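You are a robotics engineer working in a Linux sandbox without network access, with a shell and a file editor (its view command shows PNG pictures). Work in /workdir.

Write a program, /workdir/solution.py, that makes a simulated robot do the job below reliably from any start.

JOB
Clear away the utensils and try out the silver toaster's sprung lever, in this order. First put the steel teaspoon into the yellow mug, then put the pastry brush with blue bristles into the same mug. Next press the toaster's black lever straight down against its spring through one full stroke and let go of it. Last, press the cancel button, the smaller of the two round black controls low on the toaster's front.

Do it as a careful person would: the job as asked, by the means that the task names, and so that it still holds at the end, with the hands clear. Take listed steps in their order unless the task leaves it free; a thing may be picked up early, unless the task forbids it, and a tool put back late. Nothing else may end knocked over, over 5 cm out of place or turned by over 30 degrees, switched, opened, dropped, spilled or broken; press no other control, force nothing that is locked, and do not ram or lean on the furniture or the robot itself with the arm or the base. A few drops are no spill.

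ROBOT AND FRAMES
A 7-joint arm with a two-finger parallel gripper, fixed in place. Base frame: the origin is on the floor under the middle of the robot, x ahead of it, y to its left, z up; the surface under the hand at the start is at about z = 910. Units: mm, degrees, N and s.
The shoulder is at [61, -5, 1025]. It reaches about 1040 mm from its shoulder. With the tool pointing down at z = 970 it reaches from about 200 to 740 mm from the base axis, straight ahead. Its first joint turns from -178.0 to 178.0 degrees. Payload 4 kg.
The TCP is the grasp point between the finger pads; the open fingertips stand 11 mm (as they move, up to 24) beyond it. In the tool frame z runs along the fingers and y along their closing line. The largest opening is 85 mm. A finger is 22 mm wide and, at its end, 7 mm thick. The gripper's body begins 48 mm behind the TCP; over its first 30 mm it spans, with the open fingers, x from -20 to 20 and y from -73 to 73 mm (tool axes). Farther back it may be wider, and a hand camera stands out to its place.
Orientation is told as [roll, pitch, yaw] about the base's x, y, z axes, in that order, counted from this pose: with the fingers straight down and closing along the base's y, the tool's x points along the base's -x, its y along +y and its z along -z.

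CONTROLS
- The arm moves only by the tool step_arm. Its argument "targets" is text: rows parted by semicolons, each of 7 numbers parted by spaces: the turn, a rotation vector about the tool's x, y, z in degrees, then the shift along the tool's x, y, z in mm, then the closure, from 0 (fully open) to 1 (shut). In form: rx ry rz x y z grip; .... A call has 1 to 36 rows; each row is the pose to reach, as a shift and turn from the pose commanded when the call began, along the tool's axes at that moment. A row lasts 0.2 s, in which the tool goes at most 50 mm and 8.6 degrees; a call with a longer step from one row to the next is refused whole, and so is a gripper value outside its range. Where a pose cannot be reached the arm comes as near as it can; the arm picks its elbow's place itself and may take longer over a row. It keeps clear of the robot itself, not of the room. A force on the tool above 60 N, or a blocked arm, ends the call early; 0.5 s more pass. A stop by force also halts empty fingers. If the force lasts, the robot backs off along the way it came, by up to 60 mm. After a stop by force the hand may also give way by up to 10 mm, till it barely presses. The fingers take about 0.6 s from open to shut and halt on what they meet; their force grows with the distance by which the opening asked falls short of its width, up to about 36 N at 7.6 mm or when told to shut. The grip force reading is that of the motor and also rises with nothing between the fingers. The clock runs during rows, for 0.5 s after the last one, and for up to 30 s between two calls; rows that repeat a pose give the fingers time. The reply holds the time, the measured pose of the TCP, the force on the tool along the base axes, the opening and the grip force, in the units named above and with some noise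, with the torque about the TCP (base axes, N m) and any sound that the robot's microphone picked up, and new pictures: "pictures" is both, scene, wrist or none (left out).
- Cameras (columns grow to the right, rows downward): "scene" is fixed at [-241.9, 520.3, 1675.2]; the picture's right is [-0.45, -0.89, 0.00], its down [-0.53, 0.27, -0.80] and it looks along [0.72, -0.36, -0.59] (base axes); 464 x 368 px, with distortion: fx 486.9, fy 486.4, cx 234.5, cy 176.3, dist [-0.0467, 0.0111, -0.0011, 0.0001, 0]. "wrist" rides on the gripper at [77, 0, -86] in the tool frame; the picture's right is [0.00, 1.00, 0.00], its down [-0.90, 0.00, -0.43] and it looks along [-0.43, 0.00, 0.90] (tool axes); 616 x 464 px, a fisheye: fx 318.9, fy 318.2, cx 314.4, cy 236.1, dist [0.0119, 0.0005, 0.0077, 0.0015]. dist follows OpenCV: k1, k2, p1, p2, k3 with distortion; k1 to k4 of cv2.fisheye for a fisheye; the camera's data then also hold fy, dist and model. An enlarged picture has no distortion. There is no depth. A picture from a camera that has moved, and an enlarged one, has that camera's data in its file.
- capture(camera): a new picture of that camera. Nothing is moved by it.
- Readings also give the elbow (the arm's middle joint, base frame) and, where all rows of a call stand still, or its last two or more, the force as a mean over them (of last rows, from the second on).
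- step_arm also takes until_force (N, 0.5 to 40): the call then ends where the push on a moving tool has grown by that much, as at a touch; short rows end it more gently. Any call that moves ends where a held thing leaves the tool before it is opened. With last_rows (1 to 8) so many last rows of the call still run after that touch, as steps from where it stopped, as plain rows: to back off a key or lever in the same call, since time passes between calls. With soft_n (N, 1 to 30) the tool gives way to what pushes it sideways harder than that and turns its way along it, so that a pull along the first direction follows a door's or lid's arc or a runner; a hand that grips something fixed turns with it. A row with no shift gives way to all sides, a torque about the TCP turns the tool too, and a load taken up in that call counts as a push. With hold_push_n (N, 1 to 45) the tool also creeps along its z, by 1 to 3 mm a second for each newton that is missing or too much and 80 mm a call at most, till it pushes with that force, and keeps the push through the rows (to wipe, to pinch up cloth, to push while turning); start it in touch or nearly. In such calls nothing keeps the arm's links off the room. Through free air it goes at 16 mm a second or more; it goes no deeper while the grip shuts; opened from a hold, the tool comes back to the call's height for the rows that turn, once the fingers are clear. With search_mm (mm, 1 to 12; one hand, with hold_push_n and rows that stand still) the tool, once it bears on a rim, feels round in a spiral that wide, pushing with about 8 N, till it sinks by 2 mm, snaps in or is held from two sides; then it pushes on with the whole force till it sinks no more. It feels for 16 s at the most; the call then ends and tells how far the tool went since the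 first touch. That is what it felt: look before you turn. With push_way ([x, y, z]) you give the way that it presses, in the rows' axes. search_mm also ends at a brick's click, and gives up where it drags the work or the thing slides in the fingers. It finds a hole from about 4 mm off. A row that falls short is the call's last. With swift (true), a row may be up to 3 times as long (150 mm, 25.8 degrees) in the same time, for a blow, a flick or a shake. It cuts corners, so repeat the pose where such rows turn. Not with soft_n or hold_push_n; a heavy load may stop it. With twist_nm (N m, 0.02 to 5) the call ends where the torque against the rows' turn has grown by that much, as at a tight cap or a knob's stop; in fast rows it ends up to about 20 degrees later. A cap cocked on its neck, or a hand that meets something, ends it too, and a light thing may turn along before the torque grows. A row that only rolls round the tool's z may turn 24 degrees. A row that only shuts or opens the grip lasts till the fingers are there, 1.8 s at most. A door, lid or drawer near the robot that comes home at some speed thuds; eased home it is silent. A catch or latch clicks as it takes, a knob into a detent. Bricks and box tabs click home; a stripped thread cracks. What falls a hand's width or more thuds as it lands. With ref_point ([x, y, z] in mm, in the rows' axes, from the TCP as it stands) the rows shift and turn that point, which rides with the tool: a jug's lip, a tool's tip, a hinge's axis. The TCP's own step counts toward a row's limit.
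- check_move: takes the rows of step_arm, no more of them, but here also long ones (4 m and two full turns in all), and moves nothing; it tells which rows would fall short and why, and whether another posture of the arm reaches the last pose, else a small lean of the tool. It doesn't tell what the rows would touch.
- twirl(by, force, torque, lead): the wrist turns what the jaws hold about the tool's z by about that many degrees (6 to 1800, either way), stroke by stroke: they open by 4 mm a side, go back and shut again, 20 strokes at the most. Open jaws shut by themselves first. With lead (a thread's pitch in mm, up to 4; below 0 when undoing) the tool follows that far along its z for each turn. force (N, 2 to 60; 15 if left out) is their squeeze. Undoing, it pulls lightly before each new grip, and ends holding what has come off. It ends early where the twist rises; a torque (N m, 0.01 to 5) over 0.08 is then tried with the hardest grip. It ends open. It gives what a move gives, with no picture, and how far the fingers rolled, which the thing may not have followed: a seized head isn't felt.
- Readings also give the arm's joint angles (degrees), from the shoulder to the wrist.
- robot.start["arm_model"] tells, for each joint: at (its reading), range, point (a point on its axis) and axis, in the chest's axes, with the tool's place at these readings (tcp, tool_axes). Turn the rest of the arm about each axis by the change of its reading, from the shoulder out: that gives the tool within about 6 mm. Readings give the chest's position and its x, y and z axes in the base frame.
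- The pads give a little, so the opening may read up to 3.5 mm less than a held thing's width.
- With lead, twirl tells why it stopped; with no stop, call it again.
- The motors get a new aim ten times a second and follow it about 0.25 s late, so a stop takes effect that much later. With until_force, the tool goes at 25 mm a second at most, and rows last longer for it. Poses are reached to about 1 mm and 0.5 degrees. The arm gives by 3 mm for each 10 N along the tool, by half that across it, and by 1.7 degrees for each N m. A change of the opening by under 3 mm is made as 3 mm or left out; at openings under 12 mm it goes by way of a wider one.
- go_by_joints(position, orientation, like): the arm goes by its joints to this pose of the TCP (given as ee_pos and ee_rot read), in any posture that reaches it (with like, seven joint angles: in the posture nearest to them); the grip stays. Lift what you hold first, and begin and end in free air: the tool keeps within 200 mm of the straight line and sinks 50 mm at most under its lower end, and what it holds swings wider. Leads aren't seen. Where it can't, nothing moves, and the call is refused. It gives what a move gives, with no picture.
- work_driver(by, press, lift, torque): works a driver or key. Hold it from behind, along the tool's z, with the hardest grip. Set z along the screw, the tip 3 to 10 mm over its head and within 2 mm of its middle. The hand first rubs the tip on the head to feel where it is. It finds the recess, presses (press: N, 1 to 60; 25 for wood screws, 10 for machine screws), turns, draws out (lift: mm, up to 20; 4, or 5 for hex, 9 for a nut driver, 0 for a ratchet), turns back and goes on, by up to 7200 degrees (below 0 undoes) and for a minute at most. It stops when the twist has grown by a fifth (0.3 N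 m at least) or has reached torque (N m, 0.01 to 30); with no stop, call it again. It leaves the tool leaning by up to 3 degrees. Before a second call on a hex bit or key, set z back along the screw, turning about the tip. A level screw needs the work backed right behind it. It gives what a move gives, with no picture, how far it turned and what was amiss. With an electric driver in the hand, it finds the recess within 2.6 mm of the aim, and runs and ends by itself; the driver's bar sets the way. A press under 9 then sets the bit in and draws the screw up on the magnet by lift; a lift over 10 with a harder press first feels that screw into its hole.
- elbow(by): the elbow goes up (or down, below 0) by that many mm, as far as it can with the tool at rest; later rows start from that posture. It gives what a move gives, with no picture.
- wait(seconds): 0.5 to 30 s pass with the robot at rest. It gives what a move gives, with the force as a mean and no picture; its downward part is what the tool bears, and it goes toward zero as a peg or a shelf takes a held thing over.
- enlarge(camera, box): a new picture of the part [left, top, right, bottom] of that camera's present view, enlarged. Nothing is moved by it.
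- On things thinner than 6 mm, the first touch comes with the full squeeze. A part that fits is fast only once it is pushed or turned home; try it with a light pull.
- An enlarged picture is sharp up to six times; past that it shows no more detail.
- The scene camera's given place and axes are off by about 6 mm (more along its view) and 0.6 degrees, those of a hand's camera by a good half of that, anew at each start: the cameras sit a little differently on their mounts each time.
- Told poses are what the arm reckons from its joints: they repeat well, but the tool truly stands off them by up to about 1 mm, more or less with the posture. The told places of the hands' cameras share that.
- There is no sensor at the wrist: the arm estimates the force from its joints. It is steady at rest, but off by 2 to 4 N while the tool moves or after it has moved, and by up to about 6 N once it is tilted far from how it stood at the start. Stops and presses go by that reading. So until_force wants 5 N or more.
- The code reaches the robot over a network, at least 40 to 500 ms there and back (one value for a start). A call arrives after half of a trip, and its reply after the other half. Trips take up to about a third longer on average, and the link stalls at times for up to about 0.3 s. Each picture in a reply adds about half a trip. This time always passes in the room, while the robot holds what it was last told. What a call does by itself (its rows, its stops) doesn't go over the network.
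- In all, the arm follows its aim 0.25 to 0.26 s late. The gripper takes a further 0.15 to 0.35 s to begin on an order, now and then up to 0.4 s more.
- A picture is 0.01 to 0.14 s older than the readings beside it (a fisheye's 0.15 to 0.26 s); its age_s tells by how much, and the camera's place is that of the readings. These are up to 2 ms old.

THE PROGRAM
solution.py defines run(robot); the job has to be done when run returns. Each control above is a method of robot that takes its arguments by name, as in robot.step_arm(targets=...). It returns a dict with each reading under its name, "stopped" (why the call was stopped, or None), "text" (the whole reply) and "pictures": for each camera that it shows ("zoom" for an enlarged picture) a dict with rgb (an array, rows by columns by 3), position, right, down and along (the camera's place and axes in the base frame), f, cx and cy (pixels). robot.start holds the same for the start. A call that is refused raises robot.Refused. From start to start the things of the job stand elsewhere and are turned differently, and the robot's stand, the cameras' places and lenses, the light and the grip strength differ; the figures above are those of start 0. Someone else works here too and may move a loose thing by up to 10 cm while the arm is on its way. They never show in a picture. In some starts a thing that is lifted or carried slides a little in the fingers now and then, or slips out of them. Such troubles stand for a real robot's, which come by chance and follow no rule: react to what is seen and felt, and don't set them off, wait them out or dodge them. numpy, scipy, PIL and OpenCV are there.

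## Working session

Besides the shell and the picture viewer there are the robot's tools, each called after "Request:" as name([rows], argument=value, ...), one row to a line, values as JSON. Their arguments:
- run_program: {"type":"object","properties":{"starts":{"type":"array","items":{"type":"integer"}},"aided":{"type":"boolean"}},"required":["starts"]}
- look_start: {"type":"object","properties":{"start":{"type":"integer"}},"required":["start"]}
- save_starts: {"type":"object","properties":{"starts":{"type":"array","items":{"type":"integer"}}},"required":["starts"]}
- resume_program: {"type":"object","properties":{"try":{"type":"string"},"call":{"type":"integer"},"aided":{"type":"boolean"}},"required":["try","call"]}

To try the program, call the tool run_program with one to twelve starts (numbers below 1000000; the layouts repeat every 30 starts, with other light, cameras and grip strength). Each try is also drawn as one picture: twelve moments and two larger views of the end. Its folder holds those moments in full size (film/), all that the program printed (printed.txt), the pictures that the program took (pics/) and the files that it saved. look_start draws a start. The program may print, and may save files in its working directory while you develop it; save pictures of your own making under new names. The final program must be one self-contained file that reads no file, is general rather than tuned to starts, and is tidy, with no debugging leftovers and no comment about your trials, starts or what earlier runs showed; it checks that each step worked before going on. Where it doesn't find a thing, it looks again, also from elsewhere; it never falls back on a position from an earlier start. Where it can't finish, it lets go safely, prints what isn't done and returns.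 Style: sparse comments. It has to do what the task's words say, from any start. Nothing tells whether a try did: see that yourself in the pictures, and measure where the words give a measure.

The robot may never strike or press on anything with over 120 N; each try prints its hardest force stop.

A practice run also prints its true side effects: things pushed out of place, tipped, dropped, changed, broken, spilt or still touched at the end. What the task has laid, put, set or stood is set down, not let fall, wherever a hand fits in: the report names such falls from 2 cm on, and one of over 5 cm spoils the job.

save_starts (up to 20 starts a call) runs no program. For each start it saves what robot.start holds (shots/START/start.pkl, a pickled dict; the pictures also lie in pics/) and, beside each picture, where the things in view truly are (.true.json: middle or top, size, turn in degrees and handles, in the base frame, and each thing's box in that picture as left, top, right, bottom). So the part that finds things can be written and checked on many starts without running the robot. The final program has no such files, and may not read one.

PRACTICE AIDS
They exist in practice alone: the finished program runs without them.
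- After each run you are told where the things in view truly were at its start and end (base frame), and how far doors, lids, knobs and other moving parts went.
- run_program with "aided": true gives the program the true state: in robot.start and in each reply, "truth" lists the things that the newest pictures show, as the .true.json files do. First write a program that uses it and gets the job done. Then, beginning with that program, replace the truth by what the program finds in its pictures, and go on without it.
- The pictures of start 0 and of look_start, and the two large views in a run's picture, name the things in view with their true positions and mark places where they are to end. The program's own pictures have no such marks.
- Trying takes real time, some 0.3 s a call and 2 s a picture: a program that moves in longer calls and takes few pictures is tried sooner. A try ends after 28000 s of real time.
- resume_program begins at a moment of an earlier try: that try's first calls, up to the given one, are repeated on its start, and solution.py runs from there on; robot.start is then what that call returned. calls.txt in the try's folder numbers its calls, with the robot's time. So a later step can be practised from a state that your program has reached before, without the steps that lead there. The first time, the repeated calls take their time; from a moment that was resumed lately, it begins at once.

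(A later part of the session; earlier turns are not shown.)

```bash
cd /workdir && sed -n 1020,1480p solution.py
```

```text
def mug_body(eye):
    return [np.vstack([disc((0, 0, z), r) for r, z in ((MUG_RADIUS - 3.5, 0), (MUG_RADIUS, MUG_HEIGHT))])]


def find_mug(views, world):
    """The mug's likeliest place, the side of its handle, and how well it shows."""
    grid, near = floor_grid(6.0, world.counter + 60), world.mug
    yellow = blur(overlay(views, "yellow", grid) ** 2, 4) * (world.inside_counter(grid) > 10)
    yellow *= world.distance(grid, ("mug", SPOON.name, BRUSH.name)) > 15
    if near is not None:
        yellow *= np.linalg.norm(grid[..., :2] - near, axis=-1) < 170
    guesses = [grid[cell][:2] for cell in peaks(yellow * (yellow > 0.01), 2, 15)] + [near] * (near is not None)
    spreads = [(45, 45, 1), (5, 5, 1)]
    fits = [fit_outlines(views, "yellow", mug_body, np.r_[guess, 0], world.counter, spreads) for guess in guesses]
    pose, quality = max(fits, key=lambda found: found[1], default=(np.zeros(3), 0.0))
    profile = [(50, 78), (60, 76), (69, 66), (72, 52), (66, 36), (54, 26)]
    return pose[:2], best_heading(views, "yellow", np.r_[pose[:2], world.counter], profile), quality


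# ---------------------------------------------------------------- finding the utensils

FLAT = (12, 12, 0, 7, 0, 0)
ON_EDGE = (0, 0, 9, 0, 3.5, 90)


def lie_axes(angles):
    """A utensil's axis, its way across and its way up, for rows of heading, slope and roll."""
    return Rotation.from_euler("ZYX", angles * [1, -1, 1], degrees=True).as_matrix()


def share(evidence):
    return np.nansum(evidence, -1) / (0.7 * np.isfinite(evidence).sum(-1) + 0.3 * evidence.shape[-1])


class Shape:
    """A utensil's outline, and how well it shows in pictures; lies come as rows of tips and of axes."""

    def __init__(self, item):
        self.item, head = item, item.head_length
        ends = [station[0] for station in item.profile[:3] + item.profile[-3:]]
        stations = np.unique(np.r_[ends, np.linspace(6, head - 2, 9), np.linspace(head + 4, item.length - 10, 14)])
        stations, self.side = np.r_[stations, stations[::-1]], np.repeat([1, -1], len(stations))
        self.stations, self.head = stations, stations < head
        self.half_width, self.height = item.section(stations)
        self.underside = item.thickness / 2 + item.hollow * self.half_width * self.head
        front, cheeks = stations < 10, (stations >= 10) & (stations < 0.75 * head)
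        self.parts = [front, self.head & ~front & ~cheeks]
        self.parts += [part & (self.side == sign) for part in (cheeks, ~self.head) for sign in (1, -1)]
        butt = stations > (head + item.length) / 2
        self.thirds = [self.head, ~self.head & ~butt, butt]

    def outline(self, view, tips, axes):
        """The points at which rays from the eye graze the oval cross-sections."""
        eye = (view.eye - tips)[:, None] @ axes
        across, up = self.side * (eye[..., 2] - self.height), -self.side * eye[..., 1]
        bulge = np.where(up > 0, self.item.thickness / 2, self.underside)
        reach = np.hypot(across * self.half_width, up * bulge) + 1e-9
        aside, above = across * self.half_width ** 2 / reach, self.height + up * bulge ** 2 / reach
        local = np.broadcast_arrays(-self.stations, aside, above)
        return tips[:, None] + np.stack(local, -1) @ np.swapaxes(axes, 1, 2)

    def evidence(self, view, points):
        """For every outline point of every lie, up to about 1; NaN where it is hidden."""
        pixels = view.project(points)
        out = unit((np.roll(pixels, -1, 1) - np.roll(pixels, 1, 1))[..., ::-1] * [1, -1] + 1e-9)
        out *= np.sign(((pixels - pixels.mean(1, keepdims=True)) * out).sum((1, 2)))[:, None, None]
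        if self.item is SPOON:
            # Polished steel has no colour of its own: it shows by edges that run along its outline.
            grain, margin = sample(view.grain, pixels), 1.5 / view.pixel_size(points[:, :1, None])
            edge = grain[..., 0] * (out[..., 0] ** 2 - out[..., 1] ** 2) + 2 * grain[..., 1] * out[..., 0] * out[..., 1]
            inside, outside = sample(view.busy, pixels - margin * out), sample(view.busy, pixels + (margin + 4) * out)
            return 0.7 * edge + 0.4 * (inside - outside)
        colours = np.dstack([view.blue, view.wood])
        steps = np.mean([sample(colours, pixels - r * out) - sample(colours, pixels + r * out) for r in (1.5, 4)], 0)
        return np.where(self.head, steps[..., 0], steps[..., 1])

    def likeness(self, view, tips, axes):
        """High only where all parts of the outline show."""
        evidence = self.evidence(view, self.outline(view, tips, axes))
        parts = np.sort([share(evidence[:, part]) for part in self.parts], 0)
        return 0.5 * (share(evidence) + parts[:3].mean(0))

    def seen(self, view, world, tips, axes):
        points = self.outline(view, tips, axes)
        hidden = world.hides(view.eye, points) | (view.pixel_size(tips[:, None]) > 1.9)
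        return np.where(hidden, np.nan, self.evidence(view, points))

    def visible_likeness(self, view, world, tips, axes):
        return share(self.seen(view, world, tips, axes))

    def agreement(self, views, world, tips, axes):
        """High only where no picture and no third of the utensil speaks against a lie."""
        evidence = np.array([self.seen(view, world, tips, axes) for view in views])
        shown, evidence = np.isfinite(evidence), np.nan_to_num(evidence)
        overall = evidence.sum((0, 2)) / (0.7 * shown.sum((0, 2)) + 0.6 * len(self.stations))
        each = np.where(shown.mean(2) > 0.3, evidence.sum(2) / (shown.sum(2) + 3), overall)
        thirds = [evidence[..., third].sum((0, 2)) / (shown[..., third].sum((0, 2)) + 4) for third in self.thirds]
        return (overall + each.min(0) + np.min(thirds, 0)) / 3


def landmarks(view, world):
    """The pixels of the kettle, of an empty mug's edges, and of black things too long to be part of a spoon."""
    around = ndimage.grey_closing(view.brightness, 15)
    black = view.brightness < np.maximum(0.55 * around, 0.25)
    _, labels, boxes, centres = cv2.connectedComponentsWithStats(np.uint8(black))
    ranges = (view.eye[2] - world.counter) / np.maximum(-view.rays(np.nan_to_num(centres))[:, 2], 0.3)
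    long = np.hypot(boxes[:, 2], boxes[:, 3]) * ranges / view.focal[0] > 115
    covered = np.uint8(long[labels] & (labels > 0) | ndimage.binary_opening(view.yellow > 0.9, iterations=3))
    foot = world.mug_foot()
    view.paint(covered, disc(foot + MUG_HEIGHT * UP, MUG_BORE), 0)
    for radius, height in ((MUG_RADIUS - 1, MUG_HEIGHT), (MUG_BORE, MUG_HEIGHT), (MUG_BORE - 3, MUG_FLOOR)):
        cv2.polylines(covered, [np.int32(view.project(disc(foot + height * UP, radius)).round())], True, 1)
    if world.kettle is not None:
        view.paint(covered, cylinder(np.r_[world.kettle, world.counter], KETTLE_RADIUS - 8, KETTLE_HEIGHT), 1)
    return covered


def clutter(view, world):
    """The landmarks with all of the toaster and the mug."""
    covered = landmarks(view, world)
    corners = product(*[(-half, half) for half in TOASTER_HALF - 30])
    shell = np.vstack([cylinder(np.r_[corner, 0], 32, TOASTER_HEIGHT - 8) for corner in corners])
    for part in (shell, box((-145, -44, 25), (-130, 38, 50)), KNOB + box(-KNOB_HALF, KNOB_HALF)):
        view.paint(covered, world.from_toaster(part), 1)
    view.paint(covered, cylinder(world.mug_foot(), MUG_RADIUS, MUG_HEIGHT), 1)
    return covered


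def stencils(item, step):
    """For each heading, kernels that compare the head's two halves and the handle with what surrounds them."""
    patch = floor_grid(step, 0.0, (0, 0), [step * ((item.length / 2 + 24) // step)] * 2)
    for heading in np.arange(0.0, 360, 7.5):
        ahead, aside = np.moveaxis(patch @ yaw_matrix(heading), 2, 0)[:2]
        distance = item.length / 2 - ahead
        beyond = rounded_edge(np.abs(aside) - item.section(distance)[0], np.abs(ahead) - item.length / 2)
        head, inside, around = distance < item.head_length, beyond < 2.5, (beyond > 9) & (beyond < 20)
        parts = [(head & (aside > 5), head), (head & (aside < -5), head), (~head, ~head)]
        yield heading, [(inside & part) / (inside & part).sum() - (around & zone) / (around & zone).sum()
                        for part, zone in parts]


def rough_lies(item, view, world, height, near):
    """Middles and headings at which one picture suggests the utensil, lying level at a height over the counter."""
    step = 4.0
    centre, half = (view.eye, 480.0) if near is None else (near, 240.0)
    if height:
        centre, half = (world.toaster, 260.0) if height == TOASTER_HEIGHT else (world.mug, 180.0)
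    grid = floor_grid(step, world.counter + height + item.handle_height, centre[:2], (half, half))
    names = ("busy",) * 3 if item is SPOON else ("blue", "blue", "wood")
    maps = [np.nan_to_num(view.read(name, grid)) * (world.inside_counter(grid) > 10 - height) for name in names]
    possible = view.pixel_size(grid) < 1.75
    if height == TOASTER_HEIGHT:
        possible &= box_distance(world.to_toaster(grid)[..., :2], TOASTER_HALF) < 10
    elif height:
        possible &= np.linalg.norm(grid[..., :2] - world.mug, axis=-1) < 65
    headings, matches = [], []
    for heading, kernels in stencils(item, step):
        parts = [cv2.filter2D(image, -1, kernel) for image, kernel in zip(maps, kernels)]
        headings.append(heading)
        matches.append(0.3 * np.mean(parts, 0) + 0.7 * np.min(parts, 0))
    best, match = np.argmax(matches, 0), np.max(matches, 0) * possible
    return [(match[cell], np.r_[grid[cell], headings[best[cell]], 0, 0]) for cell in peaks(match, 3, 9)]


def likely_lines(item, views, world, near):
    """Middles and directions of straight streaks, in the space round a place, on which the pictures agree."""
    step, corner = 5.0, np.r_[near[:2] - 190, world.counter + 4]
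    grid = corner + step * np.moveaxis(np.indices((77, 77, 60)), 0, -1)
    values = []
    for view in views:
        image = view.busy if item is SPOON else np.fmax(view.wood, view.blue)
        values.append(np.where(world.hides(view.eye, grid), np.nan, sample(image, view.project(grid))))
    solid = np.nan_to_num(np.fmin.reduce(values)) * (np.isfinite(values).sum(0) > 2) * (world.inside_counter(grid) > 15)
    cells, span, found = np.argwhere(solid > 0.45), int(item.length / step), []
    if len(cells) < 10:
        return found
    pairs = np.random.default_rng(0).choice(cells, (20000, 2))
    apart = np.linalg.norm(pairs[:, 1] - pairs[:, 0], axis=1) / span
    pairs = pairs[(apart > 0.3) & (apart < 1)][:3000]
    ways = unit(pairs[:, 1] - pairs[:, 0])
    lines = pairs.mean(1)[:, None] + np.arange(-span, span + 1)[:, None] * ways[:, None]
    along = ndimage.map_coordinates(solid, np.moveaxis(lines, 2, 0), order=1)
    streaks = ndimage.uniform_filter1d(along, span, mode="constant")
    for i in np.argsort(-streaks.max(1)):
        middle = corner + step * lines[i, streaks[i].argmax()]
        if all(np.linalg.norm(middle - m) + 80 * np.linalg.norm(np.cross(ways[i], w)) > 30 for m, w in found):
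            found.append((middle, ways[i]))
        if len(found) == 3:
            break
    return found


def fit_lie(measure, item, guess, spread, leaning=False):
    """The lie near a guess (middle, heading, slope, roll) that a measure rates best, and that rating."""
    def frames(values):
        axes = lie_axes(values[:, 3:])
        return values[:, :3] + item.length / 2 * axes[:, :, 0], axes

    effort = (3000, 40, 30) if leaning else (1500, 30, 20)
    values, quality = fit(lambda values: measure(*frames(values)), guess, np.maximum(spread, 1e-3), *effort)
    tips, axes = frames(values[None])
    return quality, Lie(tips[0], axes[0, :, 0], values[5], leaning)


def fit_standing(measure, item, world, head_down):
    """The best lie with one end on the mug's floor and the other out of its mouth, and its rating."""
    def frames(values):
        ends = values[:, 1:2] * level(values[:, 0] + values[:, 2]) + MUG_FLOOR * UP
        up = unit(values[:, 3:4] * level(values[:, 0]) + MUG_HEIGHT * UP - ends)
        tips, way = (ends, -up) if head_down else (ends + item.length * up, up)
        return world.mug_foot() + tips, lie_axes(np.column_stack([bearing(way.T), slope_of(way.T), values[:, 4]]))

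    guess, spread = (0, 16, 180, 25, 0), (190, 16, 110, 10, 180)
    values, quality = fit(lambda values: measure(*frames(values)), guess, spread, 8000, 50, 30)
    tips, axes = frames(values[None])
    return quality, Lie(tips[0], axes[0, :, 0], values[4], True)


def doubt(item, lie, world, decoys):
    """What speaks against a lie: it was not borne out before, or the counter's edge may pass for it."""
    on_edge = world.inside_counter(lie.back(item.length / 2)) < 14
    return 0.15 * (on_edge + sum(lie.moved_from(decoy, item.length) < 30 for decoy in decoys))


def find_lying(item, views, world, expected=None, decoys=(), least=0.45):
    """Where one of the pictures shows the utensil on the counter or the toaster, or None."""
    shape, guesses, fits = Shape(item), [], []
    near = None if expected is None else expected.back(item.length / 2)
    if expected is not None and expected.leaning:
        measure = partial(shape.visible_likeness, views[0], world)
        quality, lie = fit_lie(measure, item, expected.values(item), (7, 7, 2, 5, 2, 30), True)
        return lie if quality > 0.3 else None
    if item is SPOON:
        views = [view.without(clutter(view, world)) for view in views]
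    for view, height in product(views, (0.0, TOASTER_HEIGHT) if item is BRUSH else (0.0,)):
        guesses += [(match, guess, view) for match, guess in rough_lies(item, view, world, height, near)]
    for match, guess, view in sorted(guesses, key=lambda guess: -guess[0])[:3 + len(views)]:
        measure = partial(shape.likeness, view)
        options = [(*fit_lie(measure, item, guess, FLAT), match)]
        if item is BRUSH and guess[2] < world.counter + TOASTER_HEIGHT:
            quality, lie = fit_lie(measure, item, guess + ON_EDGE, (16, 16, 0, 7, 0, 40))
            options.append((quality - 0.08, lie, max(match, quality - 0.15)))
        fits += [(0.65 * quality + 0.35 * match - doubt(item, lie, world, decoys), lie)
                 for quality, lie, match in options]
    quality, lie = max(fits, key=lambda found: found[0], default=(0.0, None))
    if quality < least and expected is not None:
        # Where it is expected, the part of it that shows is enough.
        quality, lie = fit_lie(partial(shape.visible_likeness, views[0], world), item, expected.values(item), FLAT)
        least = 0.35
    return lie if quality >= least else None


def find_anyhow(item, views, world, decoys, near=None):
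    """The lie on which the pictures agree best, and how well; round a place `near`, any attitude is tried."""
    shape, fits = Shape(item), []
    open_views = [view.without(landmarks(view, world)) for view in views]
    measure = partial(shape.agreement, open_views, world)
    flat = find_lying(item, views[-2:], world, decoys=decoys, least=0.25)
    if flat is not None:
        beside = partial(shape.agreement, [view.without(clutter(view, world)) for view in views], world)
        fits.append(fit_lie(beside, item, flat.values(item), (5, 5, 4, 3, 3, 15)))
    if sum(np.isfinite(view.read("shade", world.mug_foot())) for view in views) > 1:
        for head_down in (True, False):
            quality, lie = fit_standing(measure, item, world, head_down)
            fits.append((quality + 0.1 * (head_down and item in world.in_mug), lie))
        guesses = [guess for view in open_views for guess in rough_lies(item, view, world, MUG_HEIGHT, None)]
        for (_, guess), roll in product(sorted(guesses, key=lambda guess: -guess[0])[:2], (0, 180)):
            quality, lie = fit_lie(measure, item, guess + [0, 0, 0, 0, 0, roll], (14, 14, 9, 7, 16, 40), True)
            fits.append((quality - 0.08, lie))
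    if near is not None:
        for (middle, way), sign in product(likely_lines(item, open_views, world, near), (1, -1)):
            guess = np.r_[middle, bearing(sign * way), slope_of(sign * way), 0]
            quality, lie = fit_lie(measure, item, guess, (10, 10, 10, 7, 9, 180), True)
            fits.append((quality - 0.18, lie))
    fits = [(quality - doubt(item, lie, world, decoys), lie) for quality, lie in fits]
    return max(fits, key=lambda found: found[0], default=(0.0, None))


def find_held(held, view):
    """How the utensil sits in the fingers now: it may have slid, swung or rolled."""
    item, lie, hold = held.item, held.lie, held.hold
    on_edge = view.opening < 1.2 * item.thickness + 1.4
    shape, heading, slope = Shape(item), bearing(lie.axis), lie.slope
    across = lie_axes(np.array([[heading, slope, 0.0]]))[0]

    def frames(values):
        axes = lie_axes(values[:, 3:] + [heading, slope, 0.0])
        return lie.back(hold) + values[:, 1:3] @ across[:, 1:].T + (hold + values[:, :1]) * axes[:, :, 0], axes

    def score(values):
        tips, axes = frames(values)
        change = ((values[:, :5] / [20, 3, 4, 8, 14]) ** 2).sum(1)
        return shape.likeness(view, view.tcp + tips @ view.tool.T, view.tool @ axes) - 0.05 * change

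    fits = []
    for roll in (90, -90) if on_edge else (180,):
        values = fit(score, (0, 0, 0, 0, 0, roll), (25, 1, 1, 4 + 6 * on_edge, 28, 1 + 15 * on_edge), 3000)[0]
        fits.append(fit(score, values, (6, 2, 5, 3, 6, 15), 500, rounds=30))
    values, quality = max(fits, key=lambda found: found[1])
    tips, axes = frames(values[None])
    return Lie(tips[0], axes[0, :, 0]) if quality > 0.36 else lie


# ---------------------------------------------------------------- ways to do each step

DRAG = 75.0


@dataclass(frozen=True)
class Grip:
    """How a lying utensil is taken: `offset` puts the hand beside it, `flipped` the camera over its handle."""
    item: Utensil
    hold: float
    tilt: float
    offset: float = 0.0
    flipped: bool = False

    @property
    def suits_mug(self):
        return not self.flipped and self.item.reaches_floor(self.hold - 9, self.tilt - 3)

    @property
    def opening(self):
        return self.item.width(self.hold) + 24 + 1.4 * abs(self.offset)

    @property
    def lie(self):
        """The gripped utensil in the tool frame."""
        slope = np.radians(self.tilt)
        across = -np.clip(self.tilt / 5, -5, 5)
        depth = (self.item.handle_height - (11 - abs(across)) * abs(np.sin(slope))) / np.cos(slope)
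        axis = np.array([np.cos(slope), 0.0, np.sin(slope)]) * (-1 if self.flipped else 1)
        return Lie(np.array([across, 0.0, FINGERTIP - depth]) + self.hold * axis, axis)

    def pose(self, lie):
        """The pose in which the fingertips would just touch a surface under the utensil."""
        heading, slope = (bearing(lie.axis) + 180, -lie.slope) if self.flipped else (bearing(lie.axis), lie.slope)
        target = lie.back(self.hold) + self.offset * level(heading + 90)
        return pose_with(self.lie.back(self.hold), target, heading, self.tilt + slope)

    def room(self, world, lie):
        """Clearance of the hand on its last way down to the utensil."""
        pose, ignore = self.pose(lie), (self.item.name, "counter", "mouth")
        line = subdivide([shifted(pose, 100 * UP), pose], 5)
        support = ("toaster",) * bool(lie.back(self.hold)[2] > world.counter + TOASTER_HEIGHT)
        return min(world.clearance(line, hand_spheres(self.opening), ignore[:1 if lie.leaning else 2]).min(),
                   world.clearance(line, finger_spheres(self.opening), ignore + support).min() + 2)


def grasp_plans(world, item, failed=()):
    lie, plans = world.lying[item], []
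    tilts, offsets = (25, 17, 33, 9, 2, -12, -25, -36, -45), (0, -7, 7, -13, 13)
    for (order, hold), tilt, offset, flipped in product(enumerate(item.holds), tilts, offsets, (False, True)):
        grip = Grip(item, hold, tilt, offset, flipped)
        cost = 0.4 * order + abs(offset) / 14 + 1.5 * failed.count(grip)
        cost += abs(tilt - 25) / 14 if grip.suits_mug else 5 + abs(abs(tilt) - 20) / 30 + flipped / 2
        plans.append(Plan([], cost, grip))
    plans.sort(key=lambda plan: plan.cost)
    clear = []
    for plan in plans:
        pose = plan.choice.pose(lie)
        if -62 < pose[4] < 50:
            plan.poses = [shifted(pose, 90 * UP), pose]
            plan.cost += tightness(plan.choice.room(world, lie), 24)
            if plan.cost < PROHIBITIVE:
                clear.append(plan)
        if sum(not other.choice.suits_mug for other in clear) >= 80:
            break
    return clear


def leading_point(axes, way):
    """The part of the shut fingertips that is foremost along a way, and how far it reaches."""
    corners = np.array([[x, y, FINGERTIP] for x in (-11.0, 11.0) for y in (-6.5, 6.5)])
    reach = corners @ axes.T @ way
    weights = np.exp((reach - reach.max()) / 1.5)
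    return weights @ corners / weights.sum(), reach.max()


def drag_plans(world, item, failed=()):
    """Ways to draw a utensil that no grip fits into the open, with the shut fingertips pressed on it."""
    lie, plans, ignore = world.lying[item], [], (item.name, "counter")
    outline = np.array([lie.back(d) for d in np.linspace(0, item.length, 8)])
    spots = (item.length / 2, item.head_length / 2, item.length - 25)
    for way in range(0, 360, 20):
        slide = DRAG * level(way)
        gaps = [world.distance(outline + part * slide, ignore).min() for part in (0, 0.2, 0.6, 1)]
        if min(gaps) < min(gaps[0] - 2, 15) or world.inside_counter(outline + slide).min() < 30:
            continue
        for (order, spot), swivel, tilt in product(enumerate(spots), (0, -40, 40, -75, 75), (-16, -26, -38)):
            tip = leading_point(tool_axes([0, 0, 0, way + swivel, tilt, 0]), -UP)[0]
            touch = pose_with(tip, lie.back(spot) + 0.4 * item.section(spot)[0] * level(way), way + swivel, tilt)
            poses = [shifted(touch, 70 * UP + slide / 3), shifted(touch, 20 * UP), touch, shifted(touch, slide)]
            line = subdivide(poses, 3)
            gap = min(world.clearance(line, hand_spheres(0), ignore).min(),
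                      world.clearance(line, finger_spheres(0), ignore).min() + 3)
            cost = 0.3 * order + abs(swivel) / 90 + tightness(gap, 16) + 4 * max(1 - gaps[-1] / 100, 0)
            plans.append(Plan(poses, cost + 1.5 * failed.count(spot), spot))
    return plans


def set_down_plans(world, held, near):
    """Free places on the counter, best where the usual grip will fit afterwards."""
    item, plans = held.item, []
    usual, grip = Grip(item, item.holds[0], 25), replace(held.grip, offset=0.0)
    for distance, way, heading in product((0, 60, 120, 200, 300), range(0, 360, 30), range(0, 360, 30)):
        middle = np.r_[near[:2], world.counter + item.handle_height] + distance * level(way)
        lie = Lie(middle + item.length / 2 * level(heading), level(heading))
        outline = np.array([lie.back(d) for d in np.linspace(0, item.length, 6)])
        room = min(world.distance(outline, ("counter",)).min(), world.inside_counter(outline).min())
        if room < 35 or (distance == 0 and way):
            continue
        pose = grip.pose(lie)
        cost = distance / 150 + abs(wrap(heading - bearing(middle))) / 90 + tightness(room, 90)
        cost += tightness(grip.room(world, lie), 30) + min(tightness(usual.room(world, lie), 40), 8)
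        plans.append(Plan([shifted(pose, 45 * UP), pose], cost, lie))
    return plans


def mug_poses(world, held, heading, view_tilt, side):
    """Beside the mug with a view of it, turning, over its mouth, in its mouth, on its floor, and drawn back."""
    foot, out, tip = world.mug_foot(), level(heading), held.lie.tip * [1, 0.5, 1]
    pitch = np.degrees(np.arctan2(held.lie.axis[0], held.lie.axis[2]))
    lean = np.clip(pitch - 52, 15, 22)
    extra = 45 if world.in_mug else 0
    ahead = 16 if held.item is BRUSH else 0.6 * lean + 1
    depth = tip[2] + 45 + extra
    in_view = np.array([CAMERA[0] - 0.3 * (depth - CAMERA[2]), side * (60 + extra / 3), depth])
    in_view -= view_tilt * np.array([0.8, 0, 0.6])
    view = pose_with(in_view, foot + MUG_HEIGHT * UP, heading, view_tilt)
    over = foot + (MUG_HEIGHT + 30 + extra) * UP + 0.6 * ahead * out
    tilt = lean - pitch
    turning = pose_with(tip, (view[:3] + tool_axes(view) @ tip + over) / 2, heading, (view_tilt + tilt - 6) / 2)
    entry = pose_with(tip, over, heading, tilt - 6)
    mouth = pose_with(tip, foot + (MUG_HEIGHT - 15) * UP + 0.8 * ahead * out, heading, tilt - 6)
    floor = pose_with(tip, foot + MUG_FLOOR * UP + ahead * out, heading, tilt)
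    return [view, turning, entry, mouth, floor, shifted(floor, 15 * UP - 60 * tool_axes(floor)[:, 2])]


def mug_plans(world, held, failed=()):
    plans, hand = [], hand_spheres(held.grip.opening)
    for heading, view_tilt, side in product(range(0, 360, 10), (0, -25), (-1, 1)):
        poses = mug_poses(world, held, heading, view_tilt, side)
        line = subdivide(poses, 3)
        gap = min(world.clearance(line, hand, (SPOON.name,)).min(), world.clearance(line[:6], held.spheres()).min() + 8)
        middles = line[:6, :3] + tool_axes(line[:6]) @ held.lie.back(held.item.length / 2)
        cost = tightness(gap, 28) - view_tilt / 40 + 1.5 * np.clip(1 - world.inside_counter(middles) / 110, 0, 2).mean()
        cost += sum(abs(wrap(heading - other)) < 45 for other in failed)
        for lie in world.in_mug.values():
            cost += 1.5 * (1 - unit(lie.axis[:2]) @ level(heading)[:2])
        plans.append(Plan(poses, cost, (heading, view_tilt, side)))
    return plans


def facing_toaster(world, swivel, tilt):
    return world.toaster[2] + swivel + (180 if tilt < 0 else 0)


def lever_poses(world, swivel, tilt):
    """Over the knob, on it, and at the end of its stroke."""
```

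```bash
cd /workdir && sed -n 1480,1962p solution.py
```

```text
    """Over the knob, on it, and at the end of its stroke."""
    heading, inward = facing_toaster(world, swivel, tilt), level(world.toaster[2])
    axes, middle = tool_axes([0, 0, 0, heading, tilt, 0]), FINGERTIP * UP
    ahead = leading_point(axes, inward)[1] - axes @ middle @ inward
    above = KNOB + [0, 0, KNOB_HALF[2]]
    above[0] = -TOASTER_HALF[0] - 7.5 - ahead
    top = pose_with(middle, world.from_toaster(above), heading, tilt)
    return [shifted(top, 35 * UP), top, shifted(top, -LEVER_STROKE * UP)]


def lever_plans(world):
    plans = []
    for swivel, tilt in product((0, -20, 20, -40, 40, -55, 55), (-15, -22, -30, -38, 45, 52)):
        poses = lever_poses(world, swivel, tilt)
        gap = world.clearance(subdivide(poses, 3), hand_spheres(0), ("knob",)).min()
        cost = abs(swivel) / 30 + (abs(tilt) - 15) / 15 + tightness(gap, 16)
        plans.append(Plan(poses, cost, (swivel, tilt)))
    return plans


def button_poses(world, swivel, tilt):
    """Well before the button, close to it, and with it pressed home."""
    heading, inward = facing_toaster(world, swivel, tilt), level(world.toaster[2])
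    axes = tool_axes([0, 0, 0, heading, tilt, 0])
    touching = pose_with(leading_point(axes, inward)[0], world.from_toaster(BUTTON), heading, tilt)
    return [shifted(touching, -25 * inward - 30 * axes[:, 2]), shifted(touching, -10 * inward),
            shifted(touching, 2 * inward)]


def button_plans(world):
    plans = []
    for swivel, tilt in product((0, -15, 15, -30, -45, -60), (-32, -40, -48, -56, -64, 48, 56, 64, 72)):
        poses = button_poses(world, swivel, tilt)
        line = subdivide(poses, 3)
        gap = min(world.clearance(line, hand_spheres(0)).min(),
                  world.clearance(line, finger_spheres(0), ("toaster",)).min())
        cost = abs(swivel) / 30 + abs(abs(tilt) - 56) / 15 + tightness(gap, 18)
        plans.append(Plan(poses, cost, (swivel, tilt)))
    return plans


def view_plans(world, target, distance):
    """Poses from which the hand camera looks down on the target."""
    plans, facing = [], bearing(target)
    for swivel, tilt, farther in product(range(-120, 121, 30), (10, 25, 40), (0, 60, 130)):
        point = CAMERA + (distance + farther) * np.array([-0.25, 0.0, 0.97])
        pose = pose_with(point, target, facing + swivel, tilt)
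        gap = world.clearance(pose, hand_spheres(MAX_OPENING))
        cost = abs(swivel) / 90 + abs(tilt - 18) / 20 + farther / 70 + tightness(gap, 60)
        plans.append(Plan([pose, pose], cost))
    return plans


def front_view_plans(world):
    """Poses from which the hand camera sees the toaster's front and top."""
    plans, target = [], world.from_toaster(KNOB - 45 * UP)
    for swivel, tilt, distance in product((0, -25, 25, -50), (45, 55, 65, -15, -28), (250, 310)):
        point = CAMERA + distance * np.array([-0.17, 0.0, 0.985])
        pose = pose_with(point, target, facing_toaster(world, swivel, tilt), tilt)
        gap = world.clearance(pose, hand_spheres(0))
        cost = abs(swivel) / 40 + abs(abs(tilt - 10) - 40) / 25 + (distance - 250) / 100 + tightness(gap, 50)
        plans.append(Plan([pose, pose], cost))
    return plans


def lookouts(shoulder, counter):
    """Poses high over the counter from which all of it can be seen."""
    far = [(azimuth, 500, 340, 22) for azimuth in (-55, -20, 15, 48)]
    near = [(azimuth, 380, 315, 4) for azimuth in (48, 15, -20, -55)]
    return [np.r_[(shoulder + radius * level(azimuth))[:2], counter + height, azimuth, tilt, 0.0]
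            for azimuth, radius, height, tilt in far + near]


# ---------------------------------------------------------------- the job

class Job:
    def __init__(self, robot):
        self.arm = Arm(robot)
        self.world = World()
        self.planner = Planner(self.arm, self.world)
        self.lookouts = lookouts(self.arm.kinematics.points[1], self.world.counter)
        self.mount_error = np.zeros(3)
        self.held = None
        self.last_place = {}
        self.failed_grips = []
        self.failed_headings = []
        self.decoys = []

    # ------------------------------------------------------------ getting about

    def go(self, plans):
        if self.held is None and abs(self.arm.joints[2]) > 90:
            self.unwind()
        plan = self.planner.reach(plans, self.held)
        if plan is None and self.planner.rank(plans):
            self.unwind()
            plan = self.planner.reach(plans, self.held)
        if plan is None:
            raise Blocked("there is no clear way for the hand")
        return plan

    def go_to_free_air(self):
        poses = [shifted(pose, -down * UP) for pose in self.lookouts for down in (0, 80, 160)]
        plans = [Plan([pose, pose], np.linalg.norm(pose[:3] - self.arm.position) / 300
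                      + tightness(self.world.clearance(pose, hand_spheres(MAX_OPENING)), 100)) for pose in poses]
        for _ in range(3):
            if self.planner.reach(plans, self.held):
                break
            self.planner.edge_out(self.held)

    def unwind(self):
        """Brings the arm back to an easy posture."""
        self.go_to_free_air()
        if self.held is None:
            self.arm.rise_to(self.world.counter + FREE_AIR)
            if self.arm.position[2] > self.world.counter + FREE_AIR - 30:
                self.arm.untwist()

    def recover(self):
        """After a move that ended early: notes a lost utensil, and rises clear."""
        self.arm.rest(5)
        if self.held is not None and not self.still_holds():
            self.let_go()
        self.arm.rise_to(self.arm.pose[2] + (30 if self.held is None else self.way_out(UP)))

    def keep_trying(self, attempt, times):
        """Repeats an attempt until it reports that its step is done."""
        trouble, stopped = "it did not work", False
        for _ in range(times):
            try:
                if stopped:
                    stopped = False
                    self.recover()
                if attempt():
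                    return
            except Interrupted as error:
                trouble, stopped = str(error), True
        raise Failure(trouble)

    # ------------------------------------------------------------ looking

    def look(self):
        self.arm.rest(2, pictures="wrist")
        return View(self.arm.reading, self.mount_error)

    def look_round(self, aside):
        """Readings with pictures from all lookouts, which are turned aside by some degrees."""
        arm, readings = self.arm, []
        arm.rise_to(self.world.counter + FREE_AIR)
        arm.untwist()
        for pose in self.lookouts:
            with suppress(Interrupted):
                arm.move(np.r_[yaw_matrix(aside) @ pose[:3], pose[3] + aside, pose[4:]])
            self.look()
            readings.append(arm.reading)
        return readings

    def survey(self):
        world, readings = self.world, []
        for aside in (0.0, 17.0, -17.0):
            readings += self.look_round(aside)
            self.mount_error = find_mount_error([View(reading) for reading in readings])
            views = [View(reading, self.mount_error) for reading in readings]
            world.toaster = find_toaster(views, world)
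            if world.toaster is not None:
                world.edges = find_edges(views, world)
                world.kettle, world.kettle_handle = find_kettle(views, world) or (None, 0.0)
                if self.update_mug(views):
                    world.bound_sides()
                    break
        else:
            raise Failure("the toaster or the mug was not found")
        for item in (SPOON, BRUSH):
            self.update_lying(item, views)

    def update_mug(self, views, least=0.33):
        """Whether the mug is seen: a faint match confirms its place, a good one refines it, a fair one may move it."""
        world = self.world
        place, handle, quality = find_mug(views, world)
        if world.mug is not None and np.linalg.norm(place - world.mug) < 14:
            close = views[-1].pixel_size(world.mug_foot()) < 1.3
            world.mug = world.mug + close * ramp(quality, 0.35, 0.75) * (place - world.mug)
            return quality > 0.22
        if quality > least:
            world.mug, world.mug_handle = place, handle
        return quality > least

    def look_and_notice(self):
        """A picture for another purpose, in which a clear move of the mug is noticed too."""
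        view = self.look()
        self.update_mug([view], 0.52)
        return view

    def update_lying(self, item, views, expected=None):
        lie = find_lying(item, views, self.world, expected, self.decoys)
        if lie is None:
            self.world.lying.pop(item, None)
        else:
            self.world.lying[item] = lie
            self.last_place[item] = lie.back(item.length / 2)
        return lie

    def views_around(self, place):
        """Pictures from over the place, from round it and from the lookouts, one after the other."""
        world, middle = self.world, np.r_[place[:2], self.world.counter]
        if np.linalg.norm(place[:2] - world.mug) < 100:
            middle = world.mug_foot()
        targets = [middle] + [middle + 130 * level(bearing(place) + turn) for turn in (90, 270, 180, 0)]
        order = sorted(self.lookouts, key=lambda pose: np.linalg.norm(pose[:3] - place))
        for plans in chain((view_plans(world, target, 340) for target in targets), ([Plan([p, p])] for p in order)):
            with suppress(Blocked):
                self.go(plans)
                yield self.look_and_notice()

    def find_mug_again(self):
        if not any(self.update_mug([view]) for view in self.views_around(self.world.mug_foot())):
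            raise Failure("the mug was not found again")

    def search(self, item):
        """Looks until several pictures agree on where the utensil is; tells whether that is in the mug."""
        world, views, best = self.world, [], (0.0, None)
        place = self.last_place.get(item, world.from_toaster(KNOB))
        for count, view in enumerate(self.views_around(place)):
            views.append(view)
            if count:
                found = find_anyhow(item, views[-4:], world, self.decoys, place if 2 <= count <= 4 else None)
                best = max(best, found, key=lambda option: option[0])
            if best[0] > item.least_match + 0.02 * max(7 - count, 0):
                world.note(item, best[1])
                self.last_place[item] = best[1].back(item.length / 2)
                return item in world.in_mug
        if not self.decoys:
            raise Failure(f"the {item.name} was not found")
        # It is nowhere else, so the places that were ruled out get another look.
        self.decoys = []
        return False

    # ------------------------------------------------------------ the utensils

    def still_holds(self):
        return self.arm.width > self.held.item.thickness / 2

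    def check_hold(self, view):
        if not self.still_holds():
            raise Interrupted("the utensil slipped out")
        self.held.lie = find_held(self.held, view)

    def let_go(self):
        held, self.held = self.held, None
        self.last_place[held.item] = self.arm.to_base(held.lie).back(held.item.length / 2)
        self.arm.open_to(self.arm.width + 16)

    def pick_up(self, item):
        """One attempt; it ends with empty fingers where the utensil has moved or was missed."""
        arm, world = self.arm, self.world
        arm.open_to(item.width(item.holds[0]) + 24)
        grip = self.go(grasp_plans(world, item, self.failed_grips)).choice
        arm.open_to(grip.opening)
        for height in (24, 16):
            before, lie = world.lying[item], self.confirm(item)
            if lie is None:
                self.failed_grips.append(grip)
            if lie is None or lie.moved_from(before, item.length) > 18 or grip.room(world, lie) < 4:
                return arm.move(shifted(arm.pose, 70 * UP * (height == 16)))
            pose = grip.pose(lie)
            arm.move(shifted(pose, height * UP), mm=20)
        lowered = self.lower_fingers(pose, lie)
        if lowered or lie.leaning:
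            del world.lying[item]
        if lowered:
            deeper = (arm.position - pose[:3]) @ tool_axes(pose) * [1, 0, 1] * lie.leaning
            arm.open_to(0)
            if item.thickness / 2 < arm.width < item.width(grip.hold) + 4.5:
                self.held = Held(item, Lie(grip.lie.tip - deeper, grip.lie.axis), grip)
                self.lift(lie)
                return self.check_hold(self.look())
            self.decoys.append(lie)
            arm.open_to(grip.opening)
        self.failed_grips.append(grip)
        arm.move(shifted(pose, 90 * UP), mm=20)

    def confirm(self, item):
        """Looks at the utensil again from close by; None if it is not there."""
        before = self.world.lying[item]
        lie = self.update_lying(item, [self.look_and_notice()], before)
        if lie is None:
            self.decoys.append(before)
        return lie

    def lower_fingers(self, pose, lie):
        """Down to the counter, to just over the toaster or round a leaning handle; False if something is in the way."""
        arm = self.arm
        goal, leeway = shifted(pose, -7 * UP), 2.0
        if lie.leaning:
            goal, leeway = shifted(pose, 14 * tool_axes(pose)[:, 2]), 4.0
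        elif lie.tip[2] > self.world.counter + TOASTER_HEIGHT:
            goal, leeway = shifted(pose, (1.5, 3.0, 0.5)[len(self.failed_grips) % 3] * UP), 4.0
        arm.feel(shifted(pose, 5 * UP), 6, 3.0)
        return any(not arm.feel(goal, 5, 1.0) or arm.position[2] < pose[2] + leeway for _ in range(2))

    def way_out(self, way):
        """How far the hand has to go one way for the held utensil to be clear of everything."""
        distances = np.arange(45, 210, 15)
        poses = [shifted(self.arm.pose, distance * way) for distance in distances]
        return distances[np.argmax(self.world.clearance(poses, self.held.spheres()) > 10)]

    def lift(self, lie):
        """Straight up, or along the utensil where it stands in something."""
        way = lie.axis * np.sign(lie.slope) if abs(lie.slope) > 50 else UP
        self.arm.move(shifted(self.arm.pose, (self.way_out(way) if lie.leaning else 45) * way), mm=12)

    def drag_clear(self, item):
        arm, world = self.arm, self.world
        before = world.lying[item]
        self.go(view_plans(world, before.back(item.length / 2), 240))
        lie = self.confirm(item)
        if lie is None or lie.moved_from(before, item.length) > 18:
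            return
        arm.open_to(0)
        plan = self.go(drag_plans(world, item, self.failed_grips))
        _, over, touch, end = plan.poses
        self.failed_grips.append(plan.choice)
        del world.lying[item]
        arm.move(over, mm=12)
        arm.feel(shifted(touch, -9 * UP), 5, 1.0)
        pressed = shifted(arm.pose, -2 * UP)
        arm.move(pressed, pressed + end - touch, mm=5)
        arm.move(shifted(arm.pose, 70 * UP), mm=20)

    def set_down(self):
        """Lays the held utensil on a free place or, with none in reach, on whatever is under it."""
        arm, world, held = self.arm, self.world, self.held
        lie = arm.to_base(held.lie)
        try:
            plan = self.go(set_down_plans(world, held, lie.back(held.item.length / 2)))
            arm.feel(shifted(plan.poses[1], 8 * UP), 6, 3.0)
            arm.feel(shifted(plan.poses[1], -8 * UP), 5, 1.0)
            world.lying[held.item] = plan.choice
        except Blocked:
            arm.feel(shifted(arm.pose, (world.counter - arm.pose[2]) * UP), 5, 2.0)
        self.let_go()
        arm.move(shifted(arm.pose, 80 * UP), mm=20)

    def sink(self, floor):
        """Whether the held utensil gets down to the mug's floor; it sidesteps another that is in the way."""
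        arm = self.arm
        for count, detour in enumerate(((0, 0, 0), (7, 0, 0), (5, 9, 0), (5, -9, 0))):
            goal = shifted(floor, yaw_matrix(floor[3]) @ detour)
            if count:
                arm.rise_to(arm.position[2] + 8)
                arm.move(shifted(goal, (arm.pose[2] - goal[2]) * UP), mm=3)
            if not arm.feel(shifted(goal, 12 * UP), 6, 4.0) or arm.position[2] < goal[2] + 25:
                arm.feel(shifted(goal, -12 * UP), 5, 1.5)
            if arm.position[2] < goal[2] + 14 + 4 * count:
                return True
        return False

    def put_in_mug(self):
        """One attempt; the utensil stays in the fingers where the mug is not as expected."""
        arm, world, held = self.arm, self.world, self.held
        choice = self.go(mug_plans(world, held, self.failed_headings)).choice
        before, view = world.mug, self.look()
        self.check_hold(view)
        if not self.update_mug([view]):
            return self.find_mug_again()
        if np.linalg.norm(world.mug - before) > 15 or not held.suits_mug:
            return
        arm.move(*mug_poses(world, held, *choice)[1:3], mm=15, degrees=5)
        self.check_hold(self.look())
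        if not held.suits_mug:
            return
        entry, mouth, floor, away = mug_poses(world, held, *choice)[2:]
        arm.move(entry, mm=15, degrees=5)
        sunk = not arm.feel(mouth, 6, 5.0) and self.sink(floor)
        self.update_mug([self.look()], 0.35)
        if not self.still_holds():
            raise Interrupted("the utensil slipped out")
        lie = arm.to_base(held.lie)
        tip = lie.tip - world.mug_foot()
        if not sunk or np.linalg.norm(tip[:2]) > MUG_BORE:
            self.failed_headings.append(choice[0])
            return arm.move(shifted(arm.pose, (entry[2] - arm.pose[2]) * UP), mm=12)
        self.let_go()
        world.in_mug[held.item] = Lie(tip, lie.axis)
        arm.move(arm.pose + away - floor, mm=15)

    def stow(self, item):
        def attempt():
            if self.held is not None:
                with suppress(Blocked):
                    if self.held.suits_mug:
                        return self.put_in_mug()
                self.failed_grips.append(self.held.grip)
                self.set_down()
            elif item in self.world.lying:
                try:
                    self.pick_up(item)
                except Blocked:
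                    self.drag_clear(item)
            else:
                return self.search(item)

        self.failed_grips, self.failed_headings, self.decoys = [], [], []
        self.keep_trying(attempt, 50)

    # ------------------------------------------------------------ the toaster

    def inspect_toaster(self):
        """Notes where the toaster stands and whether its lever is down; gives the picture that showed it."""
        world, plans = self.world, front_view_plans(self.world)
        for _ in range(3):
            used = self.go(plans).poses[0]
            view = self.look_and_notice()
            found = refine_toaster([view], world)
            if found is None:
                world.toaster = find_toaster([View(r, self.mount_error) for r in self.look_round(0.0)], world)
                if world.toaster is None:
                    break
                plans = [plan for plan in front_view_plans(world) if np.linalg.norm(plan.poses[0][:3] - used[:3]) > 60]
            else:
                world.toaster = np.r_[(world.toaster[:2] + found[0][:2]) / 2, found[0][2]]
                world.lever_down = found[1]
                return view
        raise Failure("the toaster's controls were not seen")

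    def press_lever(self):
        arm, world = self.arm, self.world

        def attempt():
            front = self.inspect_toaster()
            if world.lever_down:
                return True
            choice = self.go(lever_plans(world)).choice
            found = refine_toaster([front, self.look()], world)
            if found is None:
                return False
            world.toaster = found[0]
            over, top, bottom = lever_poses(world, *choice)
            arm.move(over, shifted(top, 8 * UP), mm=15)
            if not arm.feel(shifted(bottom, 6 * UP), 13, 4.0):
                arm.feel(shifted(bottom, -14 * UP), 8, 1.0)
            arm.move(over, mm=12)

        arm.open_to(0)
        self.keep_trying(attempt, 5)

    def press_cancel(self):
        arm, world = self.arm, self.world

        def attempt():
            choice = self.go(button_plans(world)).choice
            before, close, home = button_poses(world, *choice)
            arm.move(before, close, mm=12)
            arm.feel(shifted(home, 10 * level(world.toaster[2])), 9, 1.0)
            arm.move(close, before, mm=12)
            self.inspect_toaster()
            return not world.lever_down

        self.keep_trying(attempt, 4)

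    def withdraw(self):
        if self.held is not None:
            with suppress(Failure, Interrupted):
                self.set_down()
        if self.world.toaster is not None:
            with suppress(Failure, Interrupted):
                self.go_to_free_air()


def run(robot):
    job = Job(robot)
    steps = [("find the toaster and the mug", job.survey),
             ("put the teaspoon into the mug", lambda: job.stow(SPOON)),
             ("put the pastry brush into the mug", lambda: job.stow(BRUSH)),
             ("press the toaster's lever", job.press_lever),
             ("press the cancel button", job.press_cancel)]
    for done, (_, step) in enumerate(steps):
        try:
            step()
        except (Failure, Interrupted, robot.Refused) as error:
            print(f"Not done: {'; '.join(name for name, _ in steps[done:])} ({error}).")
            break
    job.withdraw()
```

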